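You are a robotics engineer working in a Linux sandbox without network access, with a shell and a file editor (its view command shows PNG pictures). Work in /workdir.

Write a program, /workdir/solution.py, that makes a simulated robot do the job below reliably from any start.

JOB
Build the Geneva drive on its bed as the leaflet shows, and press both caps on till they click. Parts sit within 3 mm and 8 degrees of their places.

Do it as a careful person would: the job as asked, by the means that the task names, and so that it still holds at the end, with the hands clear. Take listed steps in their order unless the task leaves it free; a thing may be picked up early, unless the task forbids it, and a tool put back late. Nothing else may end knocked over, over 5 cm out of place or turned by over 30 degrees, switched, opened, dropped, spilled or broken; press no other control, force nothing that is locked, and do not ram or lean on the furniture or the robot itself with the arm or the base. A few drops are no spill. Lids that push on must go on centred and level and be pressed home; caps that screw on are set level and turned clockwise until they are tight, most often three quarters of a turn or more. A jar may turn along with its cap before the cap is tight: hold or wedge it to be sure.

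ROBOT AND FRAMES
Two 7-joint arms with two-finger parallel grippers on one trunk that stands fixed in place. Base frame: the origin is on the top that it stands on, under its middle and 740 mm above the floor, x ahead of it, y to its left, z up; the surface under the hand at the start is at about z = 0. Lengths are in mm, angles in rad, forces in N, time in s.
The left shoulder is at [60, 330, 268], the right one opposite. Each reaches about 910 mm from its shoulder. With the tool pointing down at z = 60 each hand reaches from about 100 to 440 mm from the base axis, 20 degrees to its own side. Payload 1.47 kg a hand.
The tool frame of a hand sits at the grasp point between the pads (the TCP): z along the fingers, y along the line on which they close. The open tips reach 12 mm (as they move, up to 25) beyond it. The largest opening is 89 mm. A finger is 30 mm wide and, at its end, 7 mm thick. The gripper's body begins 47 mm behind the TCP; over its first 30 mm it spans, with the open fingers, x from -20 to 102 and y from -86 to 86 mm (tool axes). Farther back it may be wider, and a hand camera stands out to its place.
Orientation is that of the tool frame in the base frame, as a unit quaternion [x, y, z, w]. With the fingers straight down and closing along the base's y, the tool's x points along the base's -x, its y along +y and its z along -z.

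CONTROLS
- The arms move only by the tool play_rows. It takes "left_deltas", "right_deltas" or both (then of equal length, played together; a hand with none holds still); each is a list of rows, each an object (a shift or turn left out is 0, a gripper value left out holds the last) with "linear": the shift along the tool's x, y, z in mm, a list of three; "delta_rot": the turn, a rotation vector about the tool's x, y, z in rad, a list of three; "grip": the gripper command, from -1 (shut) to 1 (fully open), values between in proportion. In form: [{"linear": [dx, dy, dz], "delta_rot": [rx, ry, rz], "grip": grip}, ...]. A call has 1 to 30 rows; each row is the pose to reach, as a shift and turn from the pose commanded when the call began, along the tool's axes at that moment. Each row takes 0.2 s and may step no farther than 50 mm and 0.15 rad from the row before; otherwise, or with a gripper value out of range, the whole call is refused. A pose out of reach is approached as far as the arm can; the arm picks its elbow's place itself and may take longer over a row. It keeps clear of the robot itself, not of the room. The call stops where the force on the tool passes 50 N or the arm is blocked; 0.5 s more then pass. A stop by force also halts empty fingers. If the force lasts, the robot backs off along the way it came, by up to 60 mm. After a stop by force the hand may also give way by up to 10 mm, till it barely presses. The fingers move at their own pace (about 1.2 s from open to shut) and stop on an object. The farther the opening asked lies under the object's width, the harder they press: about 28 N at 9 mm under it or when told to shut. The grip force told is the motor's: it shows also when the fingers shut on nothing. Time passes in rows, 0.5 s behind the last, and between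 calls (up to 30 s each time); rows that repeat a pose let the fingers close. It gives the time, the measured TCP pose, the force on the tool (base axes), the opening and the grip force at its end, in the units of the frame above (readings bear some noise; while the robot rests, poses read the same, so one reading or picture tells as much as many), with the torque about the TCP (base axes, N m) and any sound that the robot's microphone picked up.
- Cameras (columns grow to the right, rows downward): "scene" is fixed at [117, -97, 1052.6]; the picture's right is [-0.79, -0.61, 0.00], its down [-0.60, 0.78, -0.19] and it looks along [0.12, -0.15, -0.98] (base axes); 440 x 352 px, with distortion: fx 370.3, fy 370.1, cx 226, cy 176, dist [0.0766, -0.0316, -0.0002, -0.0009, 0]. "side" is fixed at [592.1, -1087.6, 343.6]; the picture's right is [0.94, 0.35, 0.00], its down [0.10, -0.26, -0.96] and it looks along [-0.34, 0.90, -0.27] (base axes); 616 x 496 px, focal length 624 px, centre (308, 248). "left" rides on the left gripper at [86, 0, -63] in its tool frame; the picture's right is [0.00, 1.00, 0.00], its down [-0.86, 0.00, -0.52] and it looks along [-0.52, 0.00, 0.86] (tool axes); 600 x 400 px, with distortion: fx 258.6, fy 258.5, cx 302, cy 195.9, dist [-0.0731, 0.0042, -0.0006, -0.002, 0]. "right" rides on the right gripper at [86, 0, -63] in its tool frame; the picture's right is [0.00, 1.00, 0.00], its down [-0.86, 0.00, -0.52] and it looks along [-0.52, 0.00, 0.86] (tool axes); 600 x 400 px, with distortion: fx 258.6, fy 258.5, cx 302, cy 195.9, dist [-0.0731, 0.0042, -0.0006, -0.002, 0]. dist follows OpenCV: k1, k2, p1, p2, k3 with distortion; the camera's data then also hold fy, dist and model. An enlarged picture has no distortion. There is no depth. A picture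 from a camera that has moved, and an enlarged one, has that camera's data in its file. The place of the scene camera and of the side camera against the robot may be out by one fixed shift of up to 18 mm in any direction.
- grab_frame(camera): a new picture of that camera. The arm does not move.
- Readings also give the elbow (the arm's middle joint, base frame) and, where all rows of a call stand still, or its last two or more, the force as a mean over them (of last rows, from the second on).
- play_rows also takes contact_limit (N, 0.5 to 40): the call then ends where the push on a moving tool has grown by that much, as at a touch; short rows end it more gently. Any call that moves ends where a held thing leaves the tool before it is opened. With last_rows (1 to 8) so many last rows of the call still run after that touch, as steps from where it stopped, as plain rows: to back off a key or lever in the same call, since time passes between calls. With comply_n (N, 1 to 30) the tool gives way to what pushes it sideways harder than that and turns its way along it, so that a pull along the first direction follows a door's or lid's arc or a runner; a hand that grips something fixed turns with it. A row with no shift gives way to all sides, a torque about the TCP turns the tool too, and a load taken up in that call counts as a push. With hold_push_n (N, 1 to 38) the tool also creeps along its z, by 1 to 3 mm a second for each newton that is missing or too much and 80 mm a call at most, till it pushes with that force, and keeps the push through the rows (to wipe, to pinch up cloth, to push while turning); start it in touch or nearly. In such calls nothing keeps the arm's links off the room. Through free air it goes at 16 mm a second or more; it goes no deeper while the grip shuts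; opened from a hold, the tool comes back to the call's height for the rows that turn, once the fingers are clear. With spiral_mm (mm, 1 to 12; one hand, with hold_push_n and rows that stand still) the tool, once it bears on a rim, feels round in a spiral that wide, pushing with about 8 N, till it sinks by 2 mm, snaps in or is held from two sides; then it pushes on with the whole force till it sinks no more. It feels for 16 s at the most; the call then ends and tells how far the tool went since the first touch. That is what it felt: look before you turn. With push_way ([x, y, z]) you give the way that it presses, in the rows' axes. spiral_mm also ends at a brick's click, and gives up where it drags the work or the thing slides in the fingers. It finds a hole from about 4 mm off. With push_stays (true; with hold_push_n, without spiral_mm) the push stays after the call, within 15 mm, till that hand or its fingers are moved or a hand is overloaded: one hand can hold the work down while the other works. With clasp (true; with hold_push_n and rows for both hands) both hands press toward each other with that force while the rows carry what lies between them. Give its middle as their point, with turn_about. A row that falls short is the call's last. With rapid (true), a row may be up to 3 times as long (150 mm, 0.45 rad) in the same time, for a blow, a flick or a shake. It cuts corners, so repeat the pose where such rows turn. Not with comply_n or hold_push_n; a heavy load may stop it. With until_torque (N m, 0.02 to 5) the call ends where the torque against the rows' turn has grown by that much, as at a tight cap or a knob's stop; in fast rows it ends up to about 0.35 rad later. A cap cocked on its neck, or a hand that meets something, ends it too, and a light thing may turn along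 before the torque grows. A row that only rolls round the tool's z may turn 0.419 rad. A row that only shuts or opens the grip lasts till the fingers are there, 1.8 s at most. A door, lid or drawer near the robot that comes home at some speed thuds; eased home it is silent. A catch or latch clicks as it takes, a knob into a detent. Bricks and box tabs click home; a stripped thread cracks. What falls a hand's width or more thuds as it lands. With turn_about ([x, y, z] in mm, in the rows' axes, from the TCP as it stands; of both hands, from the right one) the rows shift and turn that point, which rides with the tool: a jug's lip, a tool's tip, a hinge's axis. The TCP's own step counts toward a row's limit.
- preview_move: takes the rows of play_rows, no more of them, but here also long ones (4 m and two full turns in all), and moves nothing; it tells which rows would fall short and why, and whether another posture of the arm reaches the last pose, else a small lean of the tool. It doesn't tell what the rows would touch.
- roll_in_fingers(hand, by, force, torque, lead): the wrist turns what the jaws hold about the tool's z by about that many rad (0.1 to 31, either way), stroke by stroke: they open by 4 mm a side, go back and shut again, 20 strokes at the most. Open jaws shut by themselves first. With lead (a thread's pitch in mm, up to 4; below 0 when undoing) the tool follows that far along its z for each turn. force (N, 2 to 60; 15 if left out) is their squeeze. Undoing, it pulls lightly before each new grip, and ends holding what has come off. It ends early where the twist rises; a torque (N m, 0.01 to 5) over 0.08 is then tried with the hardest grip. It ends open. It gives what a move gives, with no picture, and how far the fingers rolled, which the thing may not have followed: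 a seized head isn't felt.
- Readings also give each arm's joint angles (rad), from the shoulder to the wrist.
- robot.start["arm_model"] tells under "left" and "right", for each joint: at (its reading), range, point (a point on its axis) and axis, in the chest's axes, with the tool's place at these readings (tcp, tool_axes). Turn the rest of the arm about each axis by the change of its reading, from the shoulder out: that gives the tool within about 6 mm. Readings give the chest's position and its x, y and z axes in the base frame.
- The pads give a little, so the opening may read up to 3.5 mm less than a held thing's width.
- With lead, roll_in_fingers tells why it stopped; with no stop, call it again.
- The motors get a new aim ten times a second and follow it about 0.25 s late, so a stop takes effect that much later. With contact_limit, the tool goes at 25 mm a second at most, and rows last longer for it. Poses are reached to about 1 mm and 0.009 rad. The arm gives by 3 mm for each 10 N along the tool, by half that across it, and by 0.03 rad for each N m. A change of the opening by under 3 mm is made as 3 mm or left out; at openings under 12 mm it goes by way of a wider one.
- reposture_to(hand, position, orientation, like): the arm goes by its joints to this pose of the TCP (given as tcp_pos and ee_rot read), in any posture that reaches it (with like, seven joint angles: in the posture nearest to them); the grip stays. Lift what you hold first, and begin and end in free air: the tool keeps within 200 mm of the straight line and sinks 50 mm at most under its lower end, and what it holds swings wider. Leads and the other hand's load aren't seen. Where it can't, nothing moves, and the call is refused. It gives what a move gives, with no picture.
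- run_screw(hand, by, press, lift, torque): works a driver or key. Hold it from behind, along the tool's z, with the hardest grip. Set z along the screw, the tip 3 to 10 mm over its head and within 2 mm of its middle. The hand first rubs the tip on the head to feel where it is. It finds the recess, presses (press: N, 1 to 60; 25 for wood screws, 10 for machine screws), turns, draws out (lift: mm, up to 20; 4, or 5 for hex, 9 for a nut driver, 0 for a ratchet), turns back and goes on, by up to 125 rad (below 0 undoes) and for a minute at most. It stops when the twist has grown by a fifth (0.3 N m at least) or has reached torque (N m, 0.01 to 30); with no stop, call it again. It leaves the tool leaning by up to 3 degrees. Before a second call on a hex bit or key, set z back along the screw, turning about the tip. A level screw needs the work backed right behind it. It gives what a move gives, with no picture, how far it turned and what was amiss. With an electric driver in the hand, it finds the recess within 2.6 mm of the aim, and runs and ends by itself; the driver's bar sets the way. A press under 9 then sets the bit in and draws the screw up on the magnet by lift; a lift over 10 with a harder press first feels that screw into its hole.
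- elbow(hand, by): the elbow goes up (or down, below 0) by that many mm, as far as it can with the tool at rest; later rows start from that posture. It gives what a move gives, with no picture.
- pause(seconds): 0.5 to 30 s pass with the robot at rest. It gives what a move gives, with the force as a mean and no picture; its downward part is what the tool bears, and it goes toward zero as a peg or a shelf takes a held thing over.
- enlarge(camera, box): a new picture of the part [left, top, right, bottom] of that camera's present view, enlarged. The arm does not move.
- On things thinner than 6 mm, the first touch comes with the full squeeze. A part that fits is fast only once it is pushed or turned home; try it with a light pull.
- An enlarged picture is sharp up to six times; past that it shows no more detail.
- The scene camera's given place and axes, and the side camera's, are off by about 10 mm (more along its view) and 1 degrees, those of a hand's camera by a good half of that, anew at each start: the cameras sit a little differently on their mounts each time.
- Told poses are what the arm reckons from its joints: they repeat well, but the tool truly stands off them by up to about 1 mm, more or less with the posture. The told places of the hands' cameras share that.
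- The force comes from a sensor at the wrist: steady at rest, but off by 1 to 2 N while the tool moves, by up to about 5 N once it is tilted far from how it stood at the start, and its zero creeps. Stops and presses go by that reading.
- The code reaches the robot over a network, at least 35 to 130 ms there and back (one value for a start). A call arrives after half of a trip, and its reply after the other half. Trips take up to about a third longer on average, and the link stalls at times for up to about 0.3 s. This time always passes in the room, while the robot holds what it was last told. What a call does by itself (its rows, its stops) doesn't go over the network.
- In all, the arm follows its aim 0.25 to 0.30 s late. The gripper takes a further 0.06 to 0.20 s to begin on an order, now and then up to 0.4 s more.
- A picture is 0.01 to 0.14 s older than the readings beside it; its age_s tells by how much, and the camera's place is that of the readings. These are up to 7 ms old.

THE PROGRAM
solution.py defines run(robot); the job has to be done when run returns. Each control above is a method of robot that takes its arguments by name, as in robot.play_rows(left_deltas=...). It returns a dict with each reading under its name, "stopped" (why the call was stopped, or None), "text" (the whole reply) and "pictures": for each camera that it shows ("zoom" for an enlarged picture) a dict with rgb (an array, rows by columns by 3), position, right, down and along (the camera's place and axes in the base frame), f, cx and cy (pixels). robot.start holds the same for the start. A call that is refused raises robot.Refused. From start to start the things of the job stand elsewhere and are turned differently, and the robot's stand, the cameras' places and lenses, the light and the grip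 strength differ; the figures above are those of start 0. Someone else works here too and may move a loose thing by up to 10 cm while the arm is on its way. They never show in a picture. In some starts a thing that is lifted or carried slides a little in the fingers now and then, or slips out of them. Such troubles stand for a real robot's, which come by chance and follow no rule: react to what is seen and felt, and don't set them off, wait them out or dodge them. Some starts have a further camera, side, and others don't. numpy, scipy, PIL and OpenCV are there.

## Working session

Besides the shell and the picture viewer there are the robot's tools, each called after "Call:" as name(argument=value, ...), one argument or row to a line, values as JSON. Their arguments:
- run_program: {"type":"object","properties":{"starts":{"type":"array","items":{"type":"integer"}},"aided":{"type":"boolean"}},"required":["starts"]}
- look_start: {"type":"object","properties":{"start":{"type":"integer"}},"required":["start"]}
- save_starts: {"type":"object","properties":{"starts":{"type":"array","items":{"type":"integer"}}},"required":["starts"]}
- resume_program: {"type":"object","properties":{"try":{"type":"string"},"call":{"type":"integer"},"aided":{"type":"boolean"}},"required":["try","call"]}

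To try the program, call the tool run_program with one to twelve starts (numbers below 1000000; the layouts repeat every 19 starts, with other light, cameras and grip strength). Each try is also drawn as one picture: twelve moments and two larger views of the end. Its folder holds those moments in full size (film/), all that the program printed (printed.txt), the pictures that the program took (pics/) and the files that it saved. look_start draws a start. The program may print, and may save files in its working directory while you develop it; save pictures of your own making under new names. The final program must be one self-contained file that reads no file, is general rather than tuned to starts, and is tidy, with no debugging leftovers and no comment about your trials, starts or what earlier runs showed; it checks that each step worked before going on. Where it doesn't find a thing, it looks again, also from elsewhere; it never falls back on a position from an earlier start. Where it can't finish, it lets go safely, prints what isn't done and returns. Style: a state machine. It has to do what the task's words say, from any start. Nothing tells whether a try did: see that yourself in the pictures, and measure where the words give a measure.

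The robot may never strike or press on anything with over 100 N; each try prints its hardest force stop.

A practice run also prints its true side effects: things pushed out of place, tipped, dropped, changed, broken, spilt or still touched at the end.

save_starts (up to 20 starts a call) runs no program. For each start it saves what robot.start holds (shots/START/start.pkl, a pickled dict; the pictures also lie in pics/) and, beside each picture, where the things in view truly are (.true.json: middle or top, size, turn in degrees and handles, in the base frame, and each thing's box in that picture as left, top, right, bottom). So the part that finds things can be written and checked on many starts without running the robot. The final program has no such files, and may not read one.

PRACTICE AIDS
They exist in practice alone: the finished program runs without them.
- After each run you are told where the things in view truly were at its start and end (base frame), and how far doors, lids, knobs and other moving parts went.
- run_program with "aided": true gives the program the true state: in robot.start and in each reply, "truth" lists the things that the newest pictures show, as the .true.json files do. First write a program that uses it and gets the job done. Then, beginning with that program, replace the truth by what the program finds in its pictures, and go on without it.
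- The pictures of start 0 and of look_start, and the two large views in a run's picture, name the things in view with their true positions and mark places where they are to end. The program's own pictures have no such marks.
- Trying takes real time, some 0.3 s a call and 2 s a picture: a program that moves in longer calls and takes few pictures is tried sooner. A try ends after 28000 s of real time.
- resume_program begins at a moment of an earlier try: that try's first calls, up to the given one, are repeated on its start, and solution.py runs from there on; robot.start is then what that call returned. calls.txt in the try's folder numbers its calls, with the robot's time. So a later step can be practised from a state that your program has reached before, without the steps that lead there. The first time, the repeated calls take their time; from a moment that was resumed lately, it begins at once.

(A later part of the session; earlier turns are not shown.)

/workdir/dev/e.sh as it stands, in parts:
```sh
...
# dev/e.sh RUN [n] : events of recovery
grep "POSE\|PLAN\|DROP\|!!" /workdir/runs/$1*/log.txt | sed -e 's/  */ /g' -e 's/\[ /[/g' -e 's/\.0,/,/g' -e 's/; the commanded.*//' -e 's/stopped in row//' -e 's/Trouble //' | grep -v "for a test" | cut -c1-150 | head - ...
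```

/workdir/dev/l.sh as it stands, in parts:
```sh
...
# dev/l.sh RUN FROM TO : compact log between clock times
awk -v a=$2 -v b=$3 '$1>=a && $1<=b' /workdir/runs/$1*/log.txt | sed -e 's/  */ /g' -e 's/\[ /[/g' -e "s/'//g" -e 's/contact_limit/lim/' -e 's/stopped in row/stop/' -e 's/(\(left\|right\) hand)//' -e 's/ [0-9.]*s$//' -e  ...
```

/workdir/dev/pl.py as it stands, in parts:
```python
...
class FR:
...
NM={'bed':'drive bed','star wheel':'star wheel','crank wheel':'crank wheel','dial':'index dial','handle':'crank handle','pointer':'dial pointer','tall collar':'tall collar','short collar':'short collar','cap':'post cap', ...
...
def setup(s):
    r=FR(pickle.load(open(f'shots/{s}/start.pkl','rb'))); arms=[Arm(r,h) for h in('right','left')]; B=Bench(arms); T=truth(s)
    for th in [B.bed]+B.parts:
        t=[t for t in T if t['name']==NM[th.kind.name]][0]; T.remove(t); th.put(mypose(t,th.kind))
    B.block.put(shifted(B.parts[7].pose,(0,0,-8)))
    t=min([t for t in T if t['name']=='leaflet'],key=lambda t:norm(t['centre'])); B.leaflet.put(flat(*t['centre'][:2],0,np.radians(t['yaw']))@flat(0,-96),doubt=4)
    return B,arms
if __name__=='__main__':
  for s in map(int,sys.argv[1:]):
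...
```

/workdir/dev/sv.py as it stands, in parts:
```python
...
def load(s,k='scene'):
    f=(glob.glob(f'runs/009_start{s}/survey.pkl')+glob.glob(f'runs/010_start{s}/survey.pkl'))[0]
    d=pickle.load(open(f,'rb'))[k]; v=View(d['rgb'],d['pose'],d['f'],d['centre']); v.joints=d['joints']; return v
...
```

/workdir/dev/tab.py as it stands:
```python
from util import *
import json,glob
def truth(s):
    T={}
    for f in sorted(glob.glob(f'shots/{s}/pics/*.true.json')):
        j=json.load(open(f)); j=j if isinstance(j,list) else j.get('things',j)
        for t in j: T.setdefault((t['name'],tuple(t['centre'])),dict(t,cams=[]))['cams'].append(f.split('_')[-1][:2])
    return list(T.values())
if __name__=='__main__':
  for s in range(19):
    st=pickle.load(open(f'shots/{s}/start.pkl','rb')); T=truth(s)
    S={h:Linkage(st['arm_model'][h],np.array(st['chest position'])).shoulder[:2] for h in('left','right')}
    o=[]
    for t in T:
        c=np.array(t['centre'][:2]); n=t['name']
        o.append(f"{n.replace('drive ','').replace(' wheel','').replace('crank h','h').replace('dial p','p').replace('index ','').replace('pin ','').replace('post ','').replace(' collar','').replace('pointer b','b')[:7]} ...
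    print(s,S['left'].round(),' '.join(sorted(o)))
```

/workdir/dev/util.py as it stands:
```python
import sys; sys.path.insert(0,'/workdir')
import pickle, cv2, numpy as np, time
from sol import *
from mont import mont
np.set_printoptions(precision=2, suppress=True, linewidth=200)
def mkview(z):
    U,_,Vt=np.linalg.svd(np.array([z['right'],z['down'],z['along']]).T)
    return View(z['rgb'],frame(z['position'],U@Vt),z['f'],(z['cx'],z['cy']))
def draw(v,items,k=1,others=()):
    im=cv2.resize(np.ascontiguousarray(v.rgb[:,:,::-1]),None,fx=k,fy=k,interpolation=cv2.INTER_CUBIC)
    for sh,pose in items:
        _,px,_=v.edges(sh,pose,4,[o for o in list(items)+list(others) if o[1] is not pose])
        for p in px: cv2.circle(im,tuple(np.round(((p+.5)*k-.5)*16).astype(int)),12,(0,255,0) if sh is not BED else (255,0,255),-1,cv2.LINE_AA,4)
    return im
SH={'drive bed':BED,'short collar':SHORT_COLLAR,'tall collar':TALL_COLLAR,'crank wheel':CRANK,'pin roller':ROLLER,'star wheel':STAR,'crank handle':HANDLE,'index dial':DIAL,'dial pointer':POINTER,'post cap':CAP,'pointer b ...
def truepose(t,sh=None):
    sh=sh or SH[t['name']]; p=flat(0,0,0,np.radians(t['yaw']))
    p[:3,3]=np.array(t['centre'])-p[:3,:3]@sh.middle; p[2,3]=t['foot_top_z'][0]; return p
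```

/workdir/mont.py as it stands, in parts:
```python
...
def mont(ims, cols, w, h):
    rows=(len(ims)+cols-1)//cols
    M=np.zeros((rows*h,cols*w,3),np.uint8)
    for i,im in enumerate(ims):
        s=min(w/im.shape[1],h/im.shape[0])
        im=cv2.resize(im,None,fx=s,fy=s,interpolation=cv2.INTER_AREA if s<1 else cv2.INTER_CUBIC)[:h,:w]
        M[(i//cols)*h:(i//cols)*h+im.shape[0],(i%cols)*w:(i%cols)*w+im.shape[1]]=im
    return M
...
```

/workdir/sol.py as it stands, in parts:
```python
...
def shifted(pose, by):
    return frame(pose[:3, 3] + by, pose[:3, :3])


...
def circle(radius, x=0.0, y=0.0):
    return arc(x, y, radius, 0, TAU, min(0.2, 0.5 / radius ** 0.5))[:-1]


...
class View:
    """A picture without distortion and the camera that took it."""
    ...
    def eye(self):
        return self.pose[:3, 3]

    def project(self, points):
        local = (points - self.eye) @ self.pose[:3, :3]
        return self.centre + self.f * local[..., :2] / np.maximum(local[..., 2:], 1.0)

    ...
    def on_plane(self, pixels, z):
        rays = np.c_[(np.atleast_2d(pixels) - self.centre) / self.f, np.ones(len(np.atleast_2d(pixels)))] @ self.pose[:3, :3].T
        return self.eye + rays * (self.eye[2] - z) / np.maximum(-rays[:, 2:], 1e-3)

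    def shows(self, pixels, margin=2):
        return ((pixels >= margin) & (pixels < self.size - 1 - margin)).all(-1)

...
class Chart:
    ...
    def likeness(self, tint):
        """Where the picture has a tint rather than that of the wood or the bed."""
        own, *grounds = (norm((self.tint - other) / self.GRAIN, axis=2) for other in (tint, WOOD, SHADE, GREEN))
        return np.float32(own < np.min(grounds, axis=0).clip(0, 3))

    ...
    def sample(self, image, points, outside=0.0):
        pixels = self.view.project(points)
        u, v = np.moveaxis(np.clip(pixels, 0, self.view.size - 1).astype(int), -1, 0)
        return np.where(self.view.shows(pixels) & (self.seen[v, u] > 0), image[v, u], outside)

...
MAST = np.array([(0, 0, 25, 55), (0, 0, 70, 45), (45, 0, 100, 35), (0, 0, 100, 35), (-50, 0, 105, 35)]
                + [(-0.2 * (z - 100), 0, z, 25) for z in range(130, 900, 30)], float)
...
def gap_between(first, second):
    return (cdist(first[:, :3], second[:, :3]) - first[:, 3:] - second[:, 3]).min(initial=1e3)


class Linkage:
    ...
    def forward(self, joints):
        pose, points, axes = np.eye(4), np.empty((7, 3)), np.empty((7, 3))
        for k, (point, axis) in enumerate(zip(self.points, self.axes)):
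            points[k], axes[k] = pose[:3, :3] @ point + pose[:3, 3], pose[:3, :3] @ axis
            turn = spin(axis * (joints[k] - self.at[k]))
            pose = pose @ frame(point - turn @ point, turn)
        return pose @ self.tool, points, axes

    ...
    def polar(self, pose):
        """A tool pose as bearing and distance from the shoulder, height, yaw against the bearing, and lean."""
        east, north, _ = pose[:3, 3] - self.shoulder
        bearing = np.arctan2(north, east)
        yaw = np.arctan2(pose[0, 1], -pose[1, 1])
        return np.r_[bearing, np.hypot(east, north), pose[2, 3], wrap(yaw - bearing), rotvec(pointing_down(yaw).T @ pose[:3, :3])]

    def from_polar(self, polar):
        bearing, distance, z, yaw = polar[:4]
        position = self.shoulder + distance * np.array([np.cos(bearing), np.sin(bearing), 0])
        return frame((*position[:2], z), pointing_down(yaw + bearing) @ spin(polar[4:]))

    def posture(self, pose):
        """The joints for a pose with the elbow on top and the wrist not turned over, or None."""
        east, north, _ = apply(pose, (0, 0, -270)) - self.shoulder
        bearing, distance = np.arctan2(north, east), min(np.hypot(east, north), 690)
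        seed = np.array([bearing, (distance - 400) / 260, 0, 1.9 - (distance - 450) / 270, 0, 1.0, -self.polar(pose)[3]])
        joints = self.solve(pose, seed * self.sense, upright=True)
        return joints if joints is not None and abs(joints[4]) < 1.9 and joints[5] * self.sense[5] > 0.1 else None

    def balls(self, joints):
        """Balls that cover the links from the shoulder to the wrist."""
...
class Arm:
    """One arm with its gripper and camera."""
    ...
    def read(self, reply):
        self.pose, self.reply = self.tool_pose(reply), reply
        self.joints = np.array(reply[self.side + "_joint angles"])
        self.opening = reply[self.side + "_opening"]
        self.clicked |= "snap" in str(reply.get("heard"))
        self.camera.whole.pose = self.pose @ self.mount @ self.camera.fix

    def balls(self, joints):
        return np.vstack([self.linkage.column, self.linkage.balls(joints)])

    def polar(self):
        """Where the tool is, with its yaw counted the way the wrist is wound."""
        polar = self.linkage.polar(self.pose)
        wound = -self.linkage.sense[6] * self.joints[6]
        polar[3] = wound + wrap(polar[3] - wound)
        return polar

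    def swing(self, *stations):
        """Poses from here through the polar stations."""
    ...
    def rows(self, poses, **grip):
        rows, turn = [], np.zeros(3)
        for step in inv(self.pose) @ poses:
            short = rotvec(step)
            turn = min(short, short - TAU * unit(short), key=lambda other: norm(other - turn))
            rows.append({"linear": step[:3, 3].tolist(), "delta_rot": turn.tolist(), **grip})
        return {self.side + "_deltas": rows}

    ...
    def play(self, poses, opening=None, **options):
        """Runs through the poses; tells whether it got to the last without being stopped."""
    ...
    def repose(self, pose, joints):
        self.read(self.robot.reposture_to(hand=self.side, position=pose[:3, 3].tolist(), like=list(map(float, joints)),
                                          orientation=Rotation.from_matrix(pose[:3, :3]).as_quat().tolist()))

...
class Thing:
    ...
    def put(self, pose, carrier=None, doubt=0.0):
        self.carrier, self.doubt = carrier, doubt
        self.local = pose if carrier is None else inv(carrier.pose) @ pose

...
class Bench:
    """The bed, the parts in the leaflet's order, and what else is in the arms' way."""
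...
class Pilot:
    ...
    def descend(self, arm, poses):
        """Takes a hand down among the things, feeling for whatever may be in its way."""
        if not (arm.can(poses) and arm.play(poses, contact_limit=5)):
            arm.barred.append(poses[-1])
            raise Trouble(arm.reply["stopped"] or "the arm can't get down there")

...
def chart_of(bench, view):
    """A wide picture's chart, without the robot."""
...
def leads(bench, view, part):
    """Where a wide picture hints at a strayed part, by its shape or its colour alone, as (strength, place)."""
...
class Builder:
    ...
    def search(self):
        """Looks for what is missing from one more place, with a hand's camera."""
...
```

View /workdir/v/m.jpg

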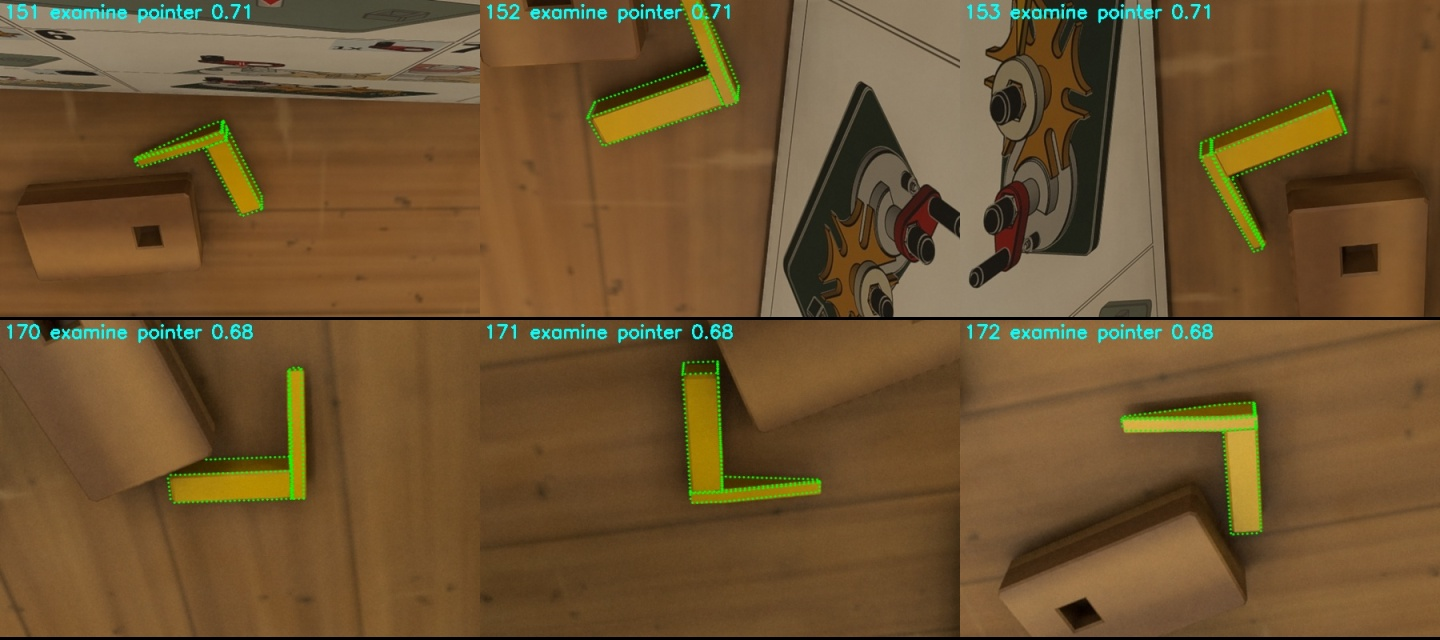

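```bash
cd /workdir; cat > dev/ld.py <<'EOF'
# leads regression on wideNNN.pkl
from pl import *
import glob,re,sol
from multiprocessing import Pool
def restore(f,d):
    s=int(re.search(r'start(\d+)',f).group(1))%19
    r=FR(pickle.load(open(f'shots/{s}/start.pkl','rb'))); arms=[Arm(r,h) for h in('right','left')]; B=Bench(arms)
    for t,(pose,doubt,fitted,handled,strayed,missed) in zip((B.bed,B.block,B.leaflet,*B.parts),d['state']['things']):
        if pose is not None: t.put(pose,doubt=doubt)
        t.fitted,t.handled,t.strayed,t.missed_at=fitted,handled,strayed,missed
    for a,(p,j,o) in zip(arms,d['state']['arms']): a.pose,a.joints,a.opening=p,j,o
    return B,arms
def vw(d): return View(cv2.imdecode(d['raw'],1)[:,:,::-1],d['cam'],d['f'],d['centre'])
def true_of(B,p,T):
    c=[np.array(t['centre'],float) for t in T if t['name']==NM[p.kind.name]]
    c=[x for x in c if all(norm(x-o.middle)>9 for o in B.parts if o.known and o is not p and o.kind is p.kind)]
    return c[0] if c else None
def one(f):
    d=pickle.load(open(f,'rb')); B,arms=restore(f,d); p=B.parts[d['part']]; p.last_place=d['last']; v=vw(d); t=true_of(B,p,d['truth'] or [])
    if t is None or not -5<t[2]<80: return None
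    L=leads(B,v,p); vis=bool(v.shows(v.project(t),10)) and bool(chart_of(B,v).sample(np.ones(v.rgb.shape[:2]),t))
    ray=lambda q:norm((v.on_plane(v.project(t),q[2])[0]-q)[:2])
    return f,p.kind.name,v.eye[2]>900,vis,norm((t-d['last'])[:2]),t,[(s,ray(q)<p.shape.radius*0.6+12,norm((q-d['last'])[:2]),q) for s,q in L]
if __name__=='__main__':
    fs=[]
    for run in sorted(glob.glob('runs/'+sys.argv[1])):
        seen=Counter()
        for f in sorted(glob.glob(run+'/wide*.pkl')):
            d=pickle.load(open(f,'rb')); key=(d['part'],tuple(d['last'].round()),tuple((d['cam'][:3,3]/30).round()))
            seen[key]+=1
            if seen[key]==1: fs.append(f)
    R=[r for r in Pool(2).map(one,fs) if r]; pickle.dump(R,open('/tmp/leads.pkl','wb'))
    print(len(R),'pictures; visible',sum(r[3] for r in R))
    F=np.array([max([s for s,ok,_,_ in r[6] if not ok],default=0) for r in R]); print('best false pct',np.percentile(F,[50,75,90,97,100]))
    T=np.array([max([s for s,ok,_,_ in r[6] if ok],default=0) for r in R if r[3]]); print('true pct',np.percentile(T,[0,3,10,25,50]))
    for f,k,sc,vis,away,t,L in R:
        tr=max([s for s,ok,_,_ in L if ok],default=0); bad=[(s,q) for s,ok,_,q in L if not ok and s>max(tr,0.3)-0.02]
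        if vis and (bad or tr<0.45) or [1 for s,q in bad if s>0.55]: print(f[5:-4].replace('_start',':').replace('/wide',':'),k,'S' if sc else 'H',int(vis),t.round(),f'{tr:.2f}|',' '.join(f'{s:.2f}{q[:2].astype(int)}' for s,q in bad[:3]))
EOF
time python3 dev/ld.py '02[34]_*' | cut -c1-150
```

```text
192 pictures; visible 180
best false pct [0.31 0.51 0.73 0.88 1.06]
true pct [0.   0.22 0.58 0.83 1.01]
023:23:037 short collar H 1 [207. -91.   4.] 0.81| 1.06[ 221 -105]
023:33:011 short collar H 1 [266. 134.   4.] 0.69| 0.83[ 478 -451]
023:33:056 short collar H 0 [266. 134.   4.] 0.00| 0.34[ 462 -278] 0.84[ 476 -448]
023:33:069 short collar S 1 [266. 134.   4.] 0.24| 0.34[ 554 -148] 0.87[ 475 -449]
024:33:150 pointer H 1 [140. -98.   6.] 0.33| 0.61[ 286 -348] 0.53[ 310 -388]
024:33:163 pointer H 0 [140. -98.   6.] 0.00| 0.65[ 288 -342] 0.47[ 340 -370] 0.31[ 300 -382]
024:33:260 cap H 1 [ 343. -311.   23.] 0.45| 0.69[-232 -446] 0.68[  98 -602]
024:33:276 cap H 1 [ 343. -311.   23.] 0.47| 0.71[ 100 -602] 0.67[-232 -442] 0.45[-120 -496]
024:33:278 cap H 1 [ 343. -311.   23.] 0.00| 0.75[ 418 -392] 0.72[ 474 -452] 0.56[ 300 -380]
024:38:041 crank wheel H 1 [173.  -5.  22.] 0.00| 0.91[ 316 -160] 0.56[-100 -306] 0.92[ 311 -162]
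024:38:124 pointer H 1 [ 49. 137.   6.] 0.45| 
024:38:125 pointer S 1 [ 49. 137.   6.] 0.40| 
024:38:126 pointer H 0 [ 49. 137.   6.] 0.00| 0.85[437 354]
024:38:127 pointer H 1 [ 49. 137.   6.] 0.58| 0.90[ 84 416]
024:39:066 roller H 1 [ 313. -423.   36.] 0.00| 0.78[ 318 -226] 0.69[ 308 -210] 0.66[ 254 -654]
024:39:074 roller H 0 [ 313. -423.   36.] 0.00| 0.68[ 286 -770] 0.68[ 256 -692] 0.66[-128 -576]
024:41:151 pointer H 1 [ 254. -100.    6.] 0.36| 0.65[ 374 -192] 0.43[ 334 -204]
024:44:109 cap H 1 [ 462. -501.   10.] 0.00| 0.70[-170 -348] 0.54[-202 -330] 0.53[ 208 -206]
024:44:110 cap H 1 [ 462. -501.   10.] 0.42| 0.67[ 154 -732] 0.52[ 198 -718]
024:44:112 cap H 0 [ 462. -501.   10.] 0.00| 0.84[ 198 -234] 0.59[ 360 -806] 0.59[ 852 -660]
024:44:153 cap H 1 [ 462. -501.   10.] 0.37| 0.54[-210 -328] 0.53[ 208 -208] 0.38[-172 -350]
024:46:130 pointer H 1 [ 295. -123.   25.] 0.20| 
024:46:131 pointer H 1 [ 295. -123.   25.] 0.19| 0.57[518 -22]
024:46:132 pointer H 1 [ 295. -123.   25.] 0.59| 0.64[492  18]
real	1m8.259s
user	2m10.302s
sys	0m4.168s
```

```bash
cd /workdir; cat > dev/lv.py <<'EOF'
from ld import *
ims=[]
for a in sys.argv[1:]:
    r,s,n=a.split(':'); f=f'runs/{r}_start{s}/wide{n}.pkl'; d=pickle.load(open(f,'rb')); B,arms=restore(f,d); p=B.parts[d['part']]; p.last_place=d['last']; v=vw(d); t=true_of(B,p,d['truth'])
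    c=chart_of(B,v); lk=(c.likeness(p.kind.tint)*c.seen).astype(np.uint8); im=np.ascontiguousarray(v.rgb[:,:,::-1])
    cv2.drawContours(im,cv2.findContours(lk,cv2.RETR_LIST,cv2.CHAIN_APPROX_NONE)[0],-1,(255,0,255),1)
    cv2.circle(im,tuple(v.project(t).astype(int).tolist()),40,(0,255,0),2)
    for st,q in leads(B,v,p):
        u=tuple(v.project(q).astype(int).tolist()); cv2.circle(im,u,28,(255,255,0),2); cv2.putText(im,f'{st:.2f}',(u[0]+28,u[1]),0,1,(255,255,0),2)
    ims.append(im)
cv2.imwrite('v/m.jpg',mont(ims,2,750,520))
EOF
python3 dev/lv.py 024:44:110 024:44:112 024:39:066 024:41:151
```

```text
(no output)
```

View /workdir/v/m.jpg

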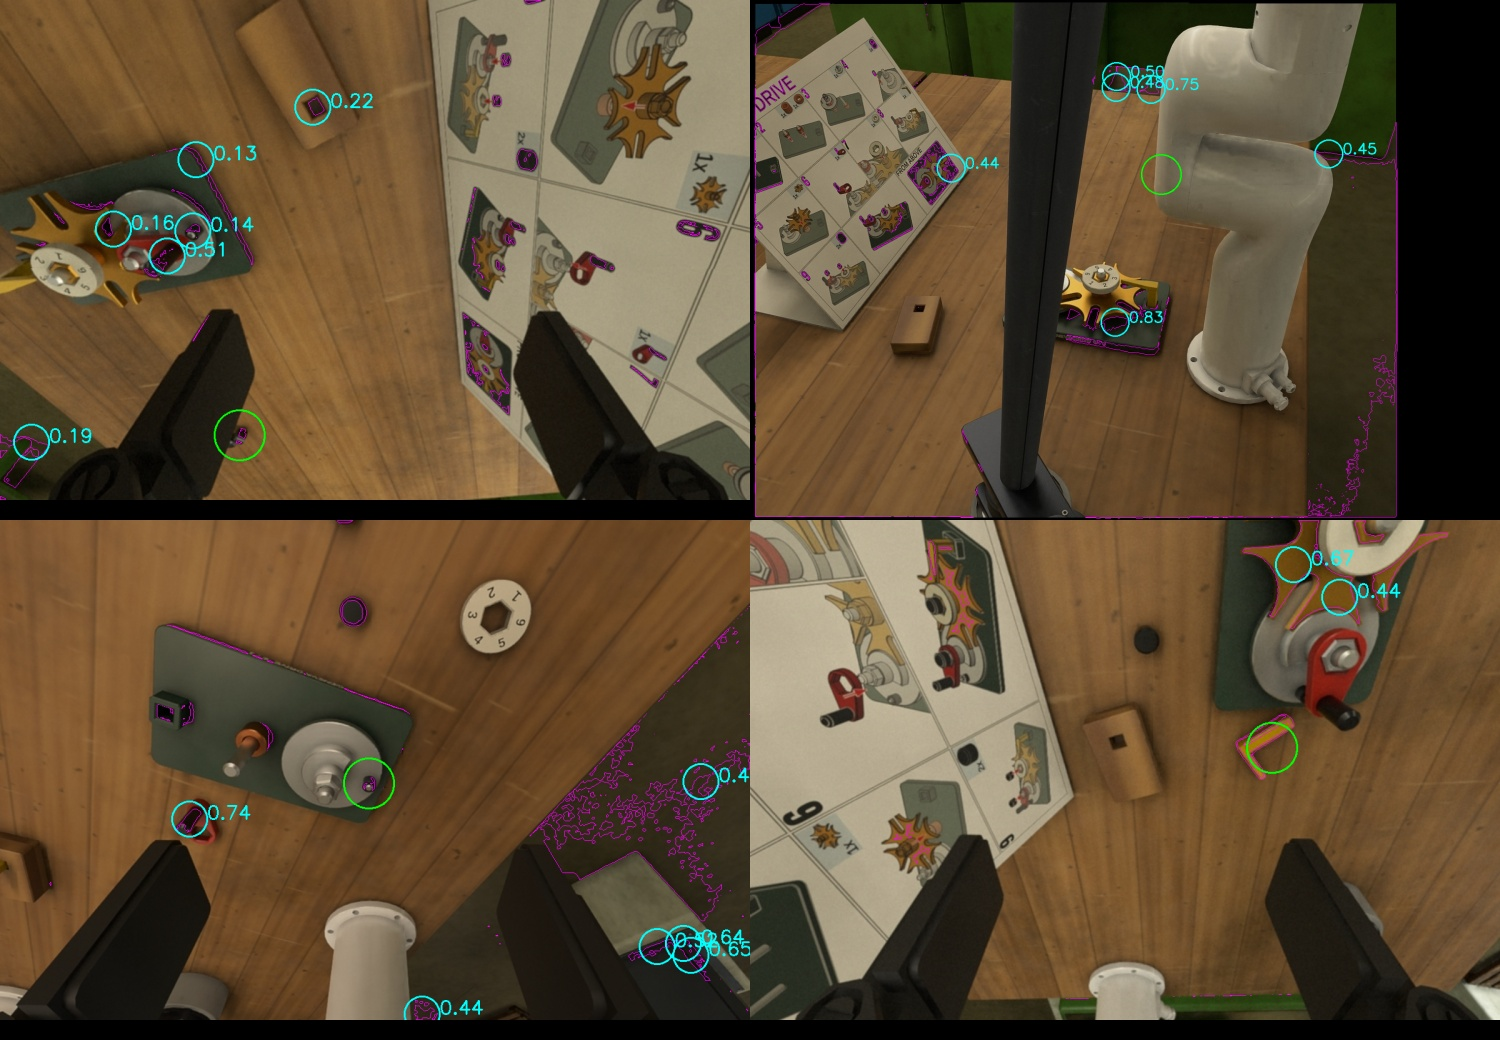

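```bash
cd /workdir; f() { grep -B$3 -A$4 "$2" runs/024_start$1/log.txt | sed -e 's/  */ /g' -e 's/\[ /[/g' -e "s/'//g" -e 's/contact_limit/lim/' -e 's/stopped in row/stop/' -e 's/ T \[[^]]*\]//' | cut -c1-190 | head -${5:-30}; echo; }; f 43 "!!.*forearm" 14 6; f 33 "!!.*fell short" 5 1; f 46 "!!.*force on" 8 0; f 41 "!!.*no clear way" 5 6
```

```text
 339.7 #226 play r 2 [2.9 1.2 23.4] p [202.1 -110.1 115.9] F [0. -0.6 0.7] o 88.5 
 339.7 #227 fit61 roller 0.80 moved [-0. -0.2 0. ] [0. 0. 0.3] err [0.5 0.2 -0.1] 0.0 tilt 90 0.0s
 339.7 #227 GRASP roller 
 341.2 #228 play r 1 [-0.6 -0.2 0.3] p [202.1 -110.2 115.9] F [0. -0.5 0.5] o 22.8 
 345.6 #230 play r 7 [-0.4 0.1 88.6] {lim: 5} p [196.7 -113.8 27.1] F [-0.3 -0.4 0.6] o 22.8 
 345.6 #231 fit62 roller 0.87 moved [0. -0.7 0. ] [0. 0. -0.6] err [0.5 -0.5 -0.1] 0.0 tilt 90 0.1s
 346.9 #232 play r 1 [-0.5 -0.1 -0.4] p [196.9 -113.8 27.3] F [-0.1 -0.5 1. ] o 22.8 
 348.3 #233 play r 2 [0. 0. 0.] p [197. -113.9 27.2] F [-0.2 -0.4 0.8] o 12.0 
 350.4 #234 play r 7 [0. -0.2 -88.4] p [202.9 -111.9 116.2] F [0.2 0.1 0.5] o 12.0 
 350.4 #234 SET_DOWN roller 
 353.9 #236 play r 13 [295.5 36.7 2.5] p [93.7 165.7 112.1] F [-0.5 -1.1 0.9] o 12.0 
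 354.9 #237 elbo r 0 {by: 200} p [93.3 165.3 111.7] F [-0.2 -0.6 0.8] o 12.0 {right hand out of reach, approached as far as the arm can: row 1} 
 354.9 #238 fit63 roller 0.81 moved [0.4 -0.3 -0.6] [0.5 1.5 -0.6] err [-0.7 -0.2 -0.6] 0.0 tilt 27 0.1s
 358.9 #240 play r 6 [-69.8 0.8 34.6] {lim: 5} p [99.3 167.6 47. ] F [-0.3 -0.7 0.8] o 12.0 q5 -0.7 stop 6 (right hand): the arm was blocked (forearm on something outside) {the right forearm
 358.9 #240 !! Trouble stop 6 (right hand): the arm was blocked (forearm on something outside); the commanded pose is now the measured one
 358.9 #240 RECOVER roller 
 361.0 #241 paus r 0 {seconds: 1.5} p [99.5 167.8 47.1] F [-0.1 -0.6 0.9] o 12.0 q5 -0.7 {the right forearm leant on something, up to 14 N: , hardest press of base, trunk or arm so far: 56 N
 363.5 #242 play r 9 [58.7 1.3 -32.1] p [98.9 167.6 114.3] F [0.1 -0.6 0.7] o 12.0 q5 -0.7 {the right forearm leant on something, up to 8 N: , hardest press of base, trunk or arm so far: 56 
 363.5 #242 SET_DOWN roller 
 365.1 #244 play r 4 [8.4 -46.3 13.6] p [71.5 126.3 114.2] F [0. -0.4 0.5] o 12.0 q5 -0.7 {hardest press of base, trunk or arm so far: 56 N, stops so far: 1} 
 366.8 #245 elbo r 0 {by: 200} p [72. 126.7 114.2] F [-0.1 -0.4 0.6] o 12.0 {right hand out of reach, approached as far as the arm can: row 1, hardest press of base, trunk or arm so far: 56 

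 69.8 #48 CHOOSE 
 69.8 #48 APPROACH short collar right pick [510.8 8.7 0. ] place [308.7 1.4]
 80.2 #49 repo r 0 p [59.9 -749.6 510.6] F [0.1 0.1 0.1] o 88.8 
 85.2 #51 play r 20 [-567.1 -409.4 -0.2] p [468.8 -181.7 510.1] F [0.1 -0.2 0. ] o 88.8 
 87.3 #52 play r 17 [-40.7 -376.7 395.8] p [282.9 48.8 511.5] F [0.2 0.1 0.5] o 88.8 {right hand out of reach, approached as far as the arm can: row 7 (row 7: joint 1 at its end (1 is at the
 87.3 #52 !! Trouble the arm fell short
 87.3 #52 RECOVER short collar 

 548.2 #370 fit104 handle 0.71 moved [-0.5 -0.1 0.3] [0.3 -0.9 0. ] err [1.3 -0.1 0.6] -0.5 tilt 1 0.4s
 548.2 #370 CHOOSE handle 
 548.2 #370 APPROACH dial right pick [672.6 8.6 0. ] place [567.9 -6.2]
 552.7 #372 play r 9 [85. -143.6 1.5] p [531.4 149.9 132.4] F [-0.1 0.5 -0.4] o 88.9 
 552.7 #373 fit105 dial 0.72 moved [-2.6 -3. 0. ] [-0. 0. 0.5] err [0.9 -0.4 0. ] -0.4 tilt 0 0.3s
 552.7 #373 GRASP dial 
 554.0 #374 play r 1 [-4.2 -0.1 -0.3] p [528.8 146.5 133.5] F [-0.2 0.2 0.1] o 60.8 
 559.2 #376 play r 8 [0.2 0.8 109.2] {lim: 5} p [528.6 146.2 30.8] F [-0.4 0.3 0.8] o 60.8 stop 8 (right hand): LIMIT; the commanded pose now lies on the rows line, as far along as the tool 
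 559.2 #376 !! Trouble stop 8 (right hand): the force on the tool changed by as much as was asked; the commanded pose now lies on the rows line, as far along as the tool got

 579.9 #413 PREV (row 18: the arm would meet the other arm; short by 17.0 mm and 0.017 rad; no clear posture reaches the last pose from here; it does with the tool tur
 579.9 #414 PREV (row 13: the arm would meet the other arm; short by 29.0 mm and 0.052 rad; no clear posture reaches the last pose from here; it does with the tool tur
 579.9 #415 PREV (row 19: the arm would meet the other arm; short by 25.0 mm and 0.017 rad; no clear posture reaches the last pose from here; it does with the tool tur
 579.9 #416 PREV (row 15: the arm would meet the other arm; short by 22.0 mm and 0.087 rad; no clear posture reaches the last pose from here; it does with the tool tur
 579.9 #417 PREV (row 22: the arm would meet the other arm; short by 21.0 mm and 0.017 rad; no clear posture reaches the last pose from here; it does with the tool tur
 579.9 #417 !! Trouble there is no clear way
 579.9 #417 RECOVER handle 
 583.7 #418 paus l 0 {seconds: 1.5} p [300.3 -338.9 116.9] F [0.2 0.4 -0.6] o 13.7 
 583.7 #418 SET_DOWN handle 
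 587.4 #420 play l 13 [-442.6 135.4 -23.4] p [194.1 111.9 132.3] F [0.4 -0.3 -0.2] o 13.7 q5 1.0 
 587.4 #421 fit107 handle 0.69 moved [-0.1 0.1 -1.5] [-0.2 0.8 -0.1] err [0.9 0.5 -0.3] 0.3 tilt 33 0.1s
 591.3 #423 play l 6 [-70.5 0.7 36.9] {lim: 5} p [193.3 111.7 52.1] F [0.4 -0.1 -0.1] o 14.0 q5 1.2 
```

```bash
cd /workdir; for s in 38 46 33; do echo == $s; grep "POSE\|PLAN\|DROP\|!!\|APPROACH" runs/024_start$s/log.txt | sed -e 's/  */ /g' -e 's/\[ /[/g' -e 's/\.0,/,/g' -e 's/; the commanded.*//' -e 's/stopped in row//' -e 's/Trouble //' | grep -v "for a test\|no way to" | awk '/DROP pointer/{p=1} /APPROACH cap/{p=0} p' | cut -c1-130; done
```

```text
== 38
 649.4 #450 DROP pointer 0.00 0.17 [338.8 2.1 143.7]
 698.8 #499 !! it is not where it was
 748.5 #547 !! it is not where it was
 803.6 #596 POSE140 pointer 0.54 at [982. -182.8 30.5] tilt 76 true [([49, 137, 6.0], 90)] 11.9s
 803.6 #596 !! it is not where it was
 873.5 #640 POSE146 pointer 0.73 at [49.8 137.2 8. ] tilt 90 true [([49, 137, 6.0], 90)] 12.3s
 873.5 #640 PLAN stage pick tilt 29 end tilt 62 part 0 0.2s
 873.5 #640 APPROACH pointer right pick [451.4 -66.9 -28.6] place [500. 55.4]
 936.6 #678 POSE153 pointer 0.75 at [103. 147.2 7.5] tilt 49 true [([103, 148, 6.0], 50)] 21.9s
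 936.6 #678 APPROACH pointer right pick [468.5 -39.3 19.9] place [222.2 -104.9]
== 46
 644.2 #437 DROP pointer 0.91 0.70 [569.6 4.8 153.6]
 664.3 #454 POSE126 pointer 0.64 at [663.2 7.7 24.9] tilt 89 true [([663, 8, 25.0], 90)] 18.8s
 664.3 #454 PLAN stage pick tilt 1 end tilt 63 part 26 0.6s
 664.3 #454 APPROACH pointer right pick [698.7 -69. 0. ] place [300. -43.4]
 748.4 #503 POSE135 pointer 0.56 at [295.8 -123.1 24.6] tilt 90 true [([295, -123, 25.0], 90)] 19.5s
 748.4 #503 PLAN stage pick tilt 29 end tilt 61 part 0 0.4s
 748.4 #503 APPROACH pointer right pick [327.3 -40. -28.6] place [289.7 -45.4]
 819.5 #539 POSE142 pointer 0.63 at [270.6 -123.5 25.5] tilt 0 true [([270, -123, 26.0], 0)] 19.6s
 819.5 #539 APPROACH pointer right pick [308.6 -41.8 -0. ] place [626.5 -32.5]
== 33
 843.2 #555 DROP pointer 0.00 0.59 [355.8 -168. 143.2]
 862.6 #572 POSE142 pointer 0.53 at [277.4 -319.4 50.7] tilt 75 true [([140, -98, 6.0], 90)] 5.7s
 862.6 #572 !! it is not where it was
 888.1 #591 POSE146 pointer 0.58 at [289.6 -340.4 79.1] tilt 85 true [([140, -98, 6.0], 90)] 11.8s
 888.1 #591 PLAN None 1.1s
 912.6 #601 POSE148 pointer 0.68 at [273. -376.8 79.8] tilt 85 true [([140, -98, 6.0], 90)] 6.3s
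 912.6 #601 PLAN stage pick tilt 30 end tilt 56 part 0 0.4s
 912.6 #601 APPROACH pointer left pick [733. 101.5 -28.6] place [572.8 59.3]
 926.9 #605 !! it is not where it was
 946.0 #620 POSE152 pointer 0.38 at [316.3 -412.8 21.4] tilt 18 true [([140, -98, 6.0], 90)] 13.5s
 946.0 #620 !! it is not where it was
 972.0 #633 POSE155 pointer 0.56 at [297.1 -391.7 47.8] tilt 82 true [([140, -98, 6.0], 90)] 13.4s
 972.0 #633 PLAN stage pick tilt 16 end tilt 63 part 12 0.4s
 972.0 #633 APPROACH pointer right pick [232.9 -137.6 -7.4] place [339.2 45.3]
1008.3 #643 !! it is not where it was
1030.0 #661 POSE160 pointer 0.00 at [402.9 -394. 48.2] tilt 173 true [([140, -98, 6.0], 90)] 18.9s
1030.0 #661 !! it is not where it was
1084.4 #691 POSE166 pointer 0.29 at [268.5 -348.7 30. ] tilt 117 true [([140, -98, 6.0], 90)] 18.9s
1084.4 #691 !! it is not where it was
1138.0 #721 POSE172 pointer 0.34 at [363.7 -346.1 20.2] tilt 103 true [([140, -98, 6.0], 90)] 20.1s
1138.0 #721 !! it is not where it was
1194.4 #752 POSE178 pointer 0.27 at [395.1 -358.7 30.4] tilt 159 true [([140, -98, 6.0], 90)] 18.7s
1194.4 #752 !! it is not where it was
1248.2 #782 POSE184 pointer 0.41 at [388. -342.3 26.7] tilt 164 true [([140, -98, 6.0], 90)] 20.4s
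1248.2 #782 !! it is not where it was
1323.9 #828 POSE191 pointer 0.69 at [140. -97.4 7. ] tilt 87 true [([140, -98, 6.0], 90)] 19.1s
1323.9 #828 PLAN stage pick tilt 17 end tilt 32 part 39 0.3s
1323.9 #828 APPROACH pointer right pick [264.5 -92.9 17.2] place [355.8 -6.9]
1390.5 #864 POSE198 pointer 0.63 at [288.1 -75.8 5.6] tilt 90 true [([287, -76, 6.0], 90)] 18.7s
1390.5 #864 PLAN stage pick tilt 29 end tilt 61 part 0 0.1s
1390.5 #864 APPROACH pointer left pick [451.9 -68.2 -28.6] place [465.4 64.9]
1488.8 #910 POSE205 pointer 0.72 at [282.5 -75. 25.5] tilt 0 true [([283, -76, 26.0], 0)] 20.6s
1488.8 #910 APPROACH pointer left pick [478.6 152.3 -0. ] place [663. 10.4]
```

```bash
cd /workdir; ls runs/024_start43 | grep -v "^fit\|^wide\|^exam\|^stock"; sed -n '236,240p' runs/024_start43/calls.txt | cut -c1-300; grep "#240 \|#52 " runs/024_start43/log.txt | cut -c1-700 | head -3; grep "#5[0-2] " runs/024_start33/log.txt | cut -c1-500; cat > dev/q3.py <<'EOF'
from ld import *
f='runs/024_start43/fit063.pkl'; d=pickle.load(open(f,'rb')); B,arms=setup(43%19); L=arms[0].linkage
print(L.polar(d['tool']),L.posture(d['tool']),L.low,L.high,L.sense)
t=shifted(d['tool'],(6,2,-65)); j=L.posture(t); print(j,L.forward(j)[1],gap_between(L.balls(j),MAST))
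EOF
python3 dev/q3.py
```

```text
calls.txt
film
film.png
log.txt
pics
plan0223.pkl
plan0386.pkl
printed.txt
solution.py
236 353.9 s play_rows
237 354.9 s elbow
238 355.0 s enlarge
239 355.2 s preview_move
240 358.9 s play_rows
  77.7 #52    play r 19 [-468.9 -140.1   -1.8]  p [ 156.3 -182.2  117.6] F [ 0.  -0.3  0.1] T [ 2. -1. -3.] o 88.8    
 358.9 #240    play r 6 [-69.8   0.8  34.6] {'contact_limit': 5} p [ 99.3 167.6  47. ] F [-0.3 -0.7  0.8] T [  3. -17. -10.] o 12.0 q5 -0.7 stopped in row 6 (right hand): the arm was blocked (forearm on something outside) {'the right forearm leant on something, up to 57 N': '', 'hardest press of base, trunk or arm so far': '56 N', 'stops so far': 1} 
 358.9 #240 !! Trouble stopped in row 6 (right hand): the arm was blocked (forearm on something outside); the commanded pose is now the measured one
  85.2 #51    play r 20 [-567.1 -409.4   -0.2]  p [ 468.8 -181.7  510.1] F [ 0.1 -0.2  0. ] T [ 3.  2. -1.] o 88.8    
  87.3 #52    play r 17 [ -40.7 -376.7  395.8]  p [282.9  48.8 511.5] F [0.2 0.1 0.5] T [-1.  5.  0.] o 88.8   {'right hand out of reach, approached as far as the arm can': 'row 7 (row 7: joint 1 at its end (1 is at the shoulder); short by 8.0 mm and 0.017 rad)'} 
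  87.3 #52 !! Trouble the arm fell short
  87.3 #52 RECOVER short collar 
[  1.5  496.42 111.7    1.39  -0.     1.1   -0.  ] [ 1.09  0.49  0.    2.    1.11  1.33 -2.49] [-3.05 -2.02 -3.05 -0.05 -3.05 -1.66 -3.05] [3.05 2.06 3.05 3.16 3.05 3.11 3.05] [1. 1. 1. 1. 1. 1. 1.]
[ 1.09  0.65  0.    1.94  1.13  1.29 -2.59] [[  59.9  -330.    268.1 ]
 [  59.9  -330.    268.1 ]
 [ 142.3  -171.87  500.65]
 [ 161.53 -134.94  468.67]
 [ 274.25   81.35  216.02]
 [ 274.25   81.35  216.02]
 [ 228.71  134.22  114.51]] 158.29750237344518
```

```bash
cd /workdir; cat sol.py > solution.py; cat >> solution.py <<'EOF'

def run(robot):
    np.set_printoptions(precision=2, suppress=True)
    a = Arm(robot, "right")
    def show(n): print(n, a.joints, a.reply["right_elbow"], a.pose[:3, 3].round(), a.linkage.posture(a.pose))
    show("start")
    goal = a.linkage.from_polar(np.array([1.5, 496.4, 112, 1.39, 0, 1.1, 0]))
    poses = a.swing(a.linkage.polar(goal))
    print(a.robot.preview_move(**a.rows(poses))["text"][:600])
    for k in range(0, len(poses), 3):
        a.play(poses[k:k + 3]); show(k)
    for by in (200, 200):
        a.read(robot.elbow(hand="right", by=by)); show("elbow"); print([l for l in a.reply["text"].split("\n") if "reach" in l])
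EOF
```

```text
(no output)
```

Call:
resume_program(
  try="024_start43",
  call=234,
)

```text
start 43: the program crashed; ended at 350 s after 0 calls; force stops 0; side effects: gd roller is still touched; picture: runs/025_start43/film.png
truly, at the start (base frame, mm): drive bed middle [355.0, -192.0, 38.0], turned -38.0 degrees; short collar middle [132.0, -224.0, 4.0], turned 40.0 degrees; tall collar middle [491.0, -535.0, 9.0], turned -8.0 degrees; crank wheel middle [185.0, 142.0, 22.0], turned 68.0 degrees; pin roller middle [196.0, -121.0, 5.0], turned 161.0 degrees; star wheel middle [590.0, -249.0, 17.0], turned 139.0 degrees; crank handle middle [125.0, 17.0, 20.0], turned 62.0 degrees; index dial middle [413.0, -425.0, 5.0], turned 171.0 degrees; dial pointer middle [271.0, 53.0, 34.0], turned -59.0 degrees; post cap middle [216.0, -236.0, 8.0], turned 35.0 degrees; post cap middle [529.0, -363.0, 8.0], turned 3.0 degrees; leaflet middle [551.0, 66.0, 133.0], turned -43.0 degrees; pointer block middle [271.0, 55.0, 11.0], turned -59.0 degrees
truly, at the end (base frame, mm): drive bed middle [355.0, -192.0, 38.0], turned -38.0 degrees; short collar middle [314.0, -160.0, 19.0], turned -4.0 degrees; tall collar middle [369.0, -203.0, 24.0], turned 44.0 degrees; crank wheel middle [314.0, -160.0, 45.0], turned 142.0 degrees; pin roller middle [205.0, -120.0, 95.0], turned 28.0 degrees; star wheel middle [590.0, -249.0, 17.0], turned 139.0 degrees; crank handle middle [125.0, 17.0, 20.0], turned 62.0 degrees; index dial middle [413.0, -425.0, 5.0], turned 171.0 degrees; dial pointer middle [271.0, 53.0, 34.0], turned -59.0 degrees; post cap middle [216.0, -236.0, 8.0], turned 35.0 degrees; post cap middle [529.0, -363.0, 8.0], turned 3.0 degrees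; pointer block middle [271.0, 55.0, 11.0], turned -59.0 degrees; leaflet middle [551.0, 66.0, 133.0], turned -43.0 degrees
Traceback (most recent call last):
  File "solution.py", line 1887, in run
    a = Arm(robot, "right")
  File "solution.py", line 756, in __init__
    self.camera = Camera(robot, side)
                  ~~~~~~^^^^^^^^^^^^^
  File "solution.py", line 488, in __init__
    picture = robot.start["pictures"][name]
              ~~~~~~~~~~~~~~~~~~~~~~~^^^^^^
KeyError: 'right'
```

```bash
cd /workdir; sed -i 's/^    a = Arm(robot, "right")$/    robot.start["pictures"] = robot.grab_frame(camera="right")["pictures"]; a = Arm(robot, "right")/' solution.py; tail -14 solution.py | head -4
```

```text
    Builder(robot).run()

def run(robot):
    np.set_printoptions(precision=2, suppress=True)
```

Call:
resume_program(
  try="024_start43",
  call=234,
)

```text
start 43: the program ran to its end; ended at 358 s after 8 calls; force stops 0; side effects: gd roller is still touched; picture: runs/026_start43/film.png
truly, at the start (base frame, mm): drive bed middle [355.0, -192.0, 38.0], turned -38.0 degrees; short collar middle [132.0, -224.0, 4.0], turned 40.0 degrees; tall collar middle [491.0, -535.0, 9.0], turned -8.0 degrees; crank wheel middle [185.0, 142.0, 22.0], turned 68.0 degrees; pin roller middle [196.0, -121.0, 5.0], turned 161.0 degrees; star wheel middle [590.0, -249.0, 17.0], turned 139.0 degrees; crank handle middle [125.0, 17.0, 20.0], turned 62.0 degrees; index dial middle [413.0, -425.0, 5.0], turned 171.0 degrees; dial pointer middle [271.0, 53.0, 34.0], turned -59.0 degrees; post cap middle [216.0, -236.0, 8.0], turned 35.0 degrees; post cap middle [529.0, -363.0, 8.0], turned 3.0 degrees; leaflet middle [551.0, 66.0, 133.0], turned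 -43.0 degrees; pointer block middle [271.0, 55.0, 11.0], turned -59.0 degrees
truly, at the end (base frame, mm): drive bed middle [355.0, -192.0, 38.0], turned -38.0 degrees; tall collar middle [369.0, -203.0, 24.0], turned 44.0 degrees; crank wheel middle [314.0, -160.0, 45.0], turned 142.0 degrees; pin roller middle [81.0, 169.0, 95.0], turned 159.0 degrees; star wheel middle [590.0, -249.0, 17.0], turned 139.0 degrees; crank handle middle [125.0, 17.0, 20.0], turned 62.0 degrees; index dial middle [413.0, -425.0, 5.0], turned 171.0 degrees; dial pointer middle [271.0, 53.0, 34.0], turned -59.0 degrees; post cap middle [216.0, -236.0, 8.0], turned 35.0 degrees; post cap middle [529.0, -363.0, 8.0], turned 3.0 degrees; pointer block middle [271.0, 55.0, 11.0], turned -59.0 degrees
start [ 1.42 -0.58 -0.49  2.85 -0.28  0.9  -0.87] [65.9, -454.9, 538.1] [ 203. -112.  116.] [ 0.96 -0.52 -0.    2.86  0.05  0.87 -1.14]
every row is in reach
0 [ 1.73 -0.44 -0.8   2.76 -0.02  0.68 -1.31] [112.0, -415.9, 547.9] [199. -36. 114.] [ 0.98 -0.31 -0.    2.74  0.46  0.74 -1.66]
3 [ 2.42 -0.32 -1.41  2.56  0.47  0.68 -1.87] [156.8, -346.0, 549.0] [175.  42. 113.] [ 1.   -0.04  0.    2.51  0.84  0.87 -2.14]
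6 [ 3.03 -0.66 -1.92  2.29  0.41  0.76 -1.99] [258.2, -302.0, 488.1] [133. 117. 113.] [ 1.04  0.27  0.    2.23  1.03  1.14 -2.41]
9 [ 3.06 -1.49 -1.75  2.06 -0.46  0.9  -1.44] [356.0, -301.8, 283.1] [ 96. 166. 112.] [ 1.09  0.49  0.    1.99  1.1   1.34 -2.48]
elbow [ 3.06 -1.49 -1.75  2.06 -0.45  0.9  -1.45] [356.2, -302.0, 283.8] [ 96. 166. 112.] [ 1.09  0.49  0.    1.99  1.1   1.34 -2.48]
['right hand out of reach, approached as far as the arm can: row 1']
elbow [ 3.06 -1.49 -1.75  2.06 -0.45  0.9  -1.45] [356.2, -302.0, 283.8] [ 96. 166. 112.] [ 1.09  0.49  0.    1.99  1.1   1.34 -2.48]
['right hand out of reach, approached as far as the arm can: row 1']
```

```bash
cd /workdir; cat sol.py > solution.py; cat >> solution.py <<'EOF'

def run(robot):
    np.set_printoptions(precision=2, suppress=True)
    robot.start["pictures"] = robot.grab_frame(camera="right")["pictures"]; a = Arm(robot, "right")
    def show(n): print(n, round(a.reply["clock"], 1), a.joints[:6], a.linkage.posture(a.pose)[:2])
    def go(polar, n, name):
        poses = a.swing(np.array(polar, float))
        for k in range(0, len(poses), n):
            a.play(poses[k:k + n]); show(name)
    def elbow(): a.read(robot.elbow(hand="right", by=200)); show("elbow")
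    def repo(): p = a.pose; a.repose(a.pose, a.linkage.posture(a.pose)); show("repo"); print(a.pose[:3, 3] - p[:3, 3])
    elbow(); go([1.5, 496.4, 112, 1.39, 0, 1.1, 0], 4, "tilt"); elbow()
    go([1.2, 420, 140, 0, 0, 0, 0], 30, "back"); elbow(); repo()
    go([-0.6, 420, 140, 0, 0, 0, 0], 8, "swing"); elbow(); repo()
    go([1.0, 260, 140, 0, 0, 0, 0], 30, "in"); elbow()
    go([-0.6, 650, 140, 0, 0, 0, 0], 8, "out"); elbow()
    go([0.5, 500, 140, 2.5, 0, 0, 0], 30, "yaw"); elbow()
    go([0.5, 300, 140, -2.5, 0, 0, 0], 10, "yaw2"); elbow()
EOF
```

```text
(no output)
```

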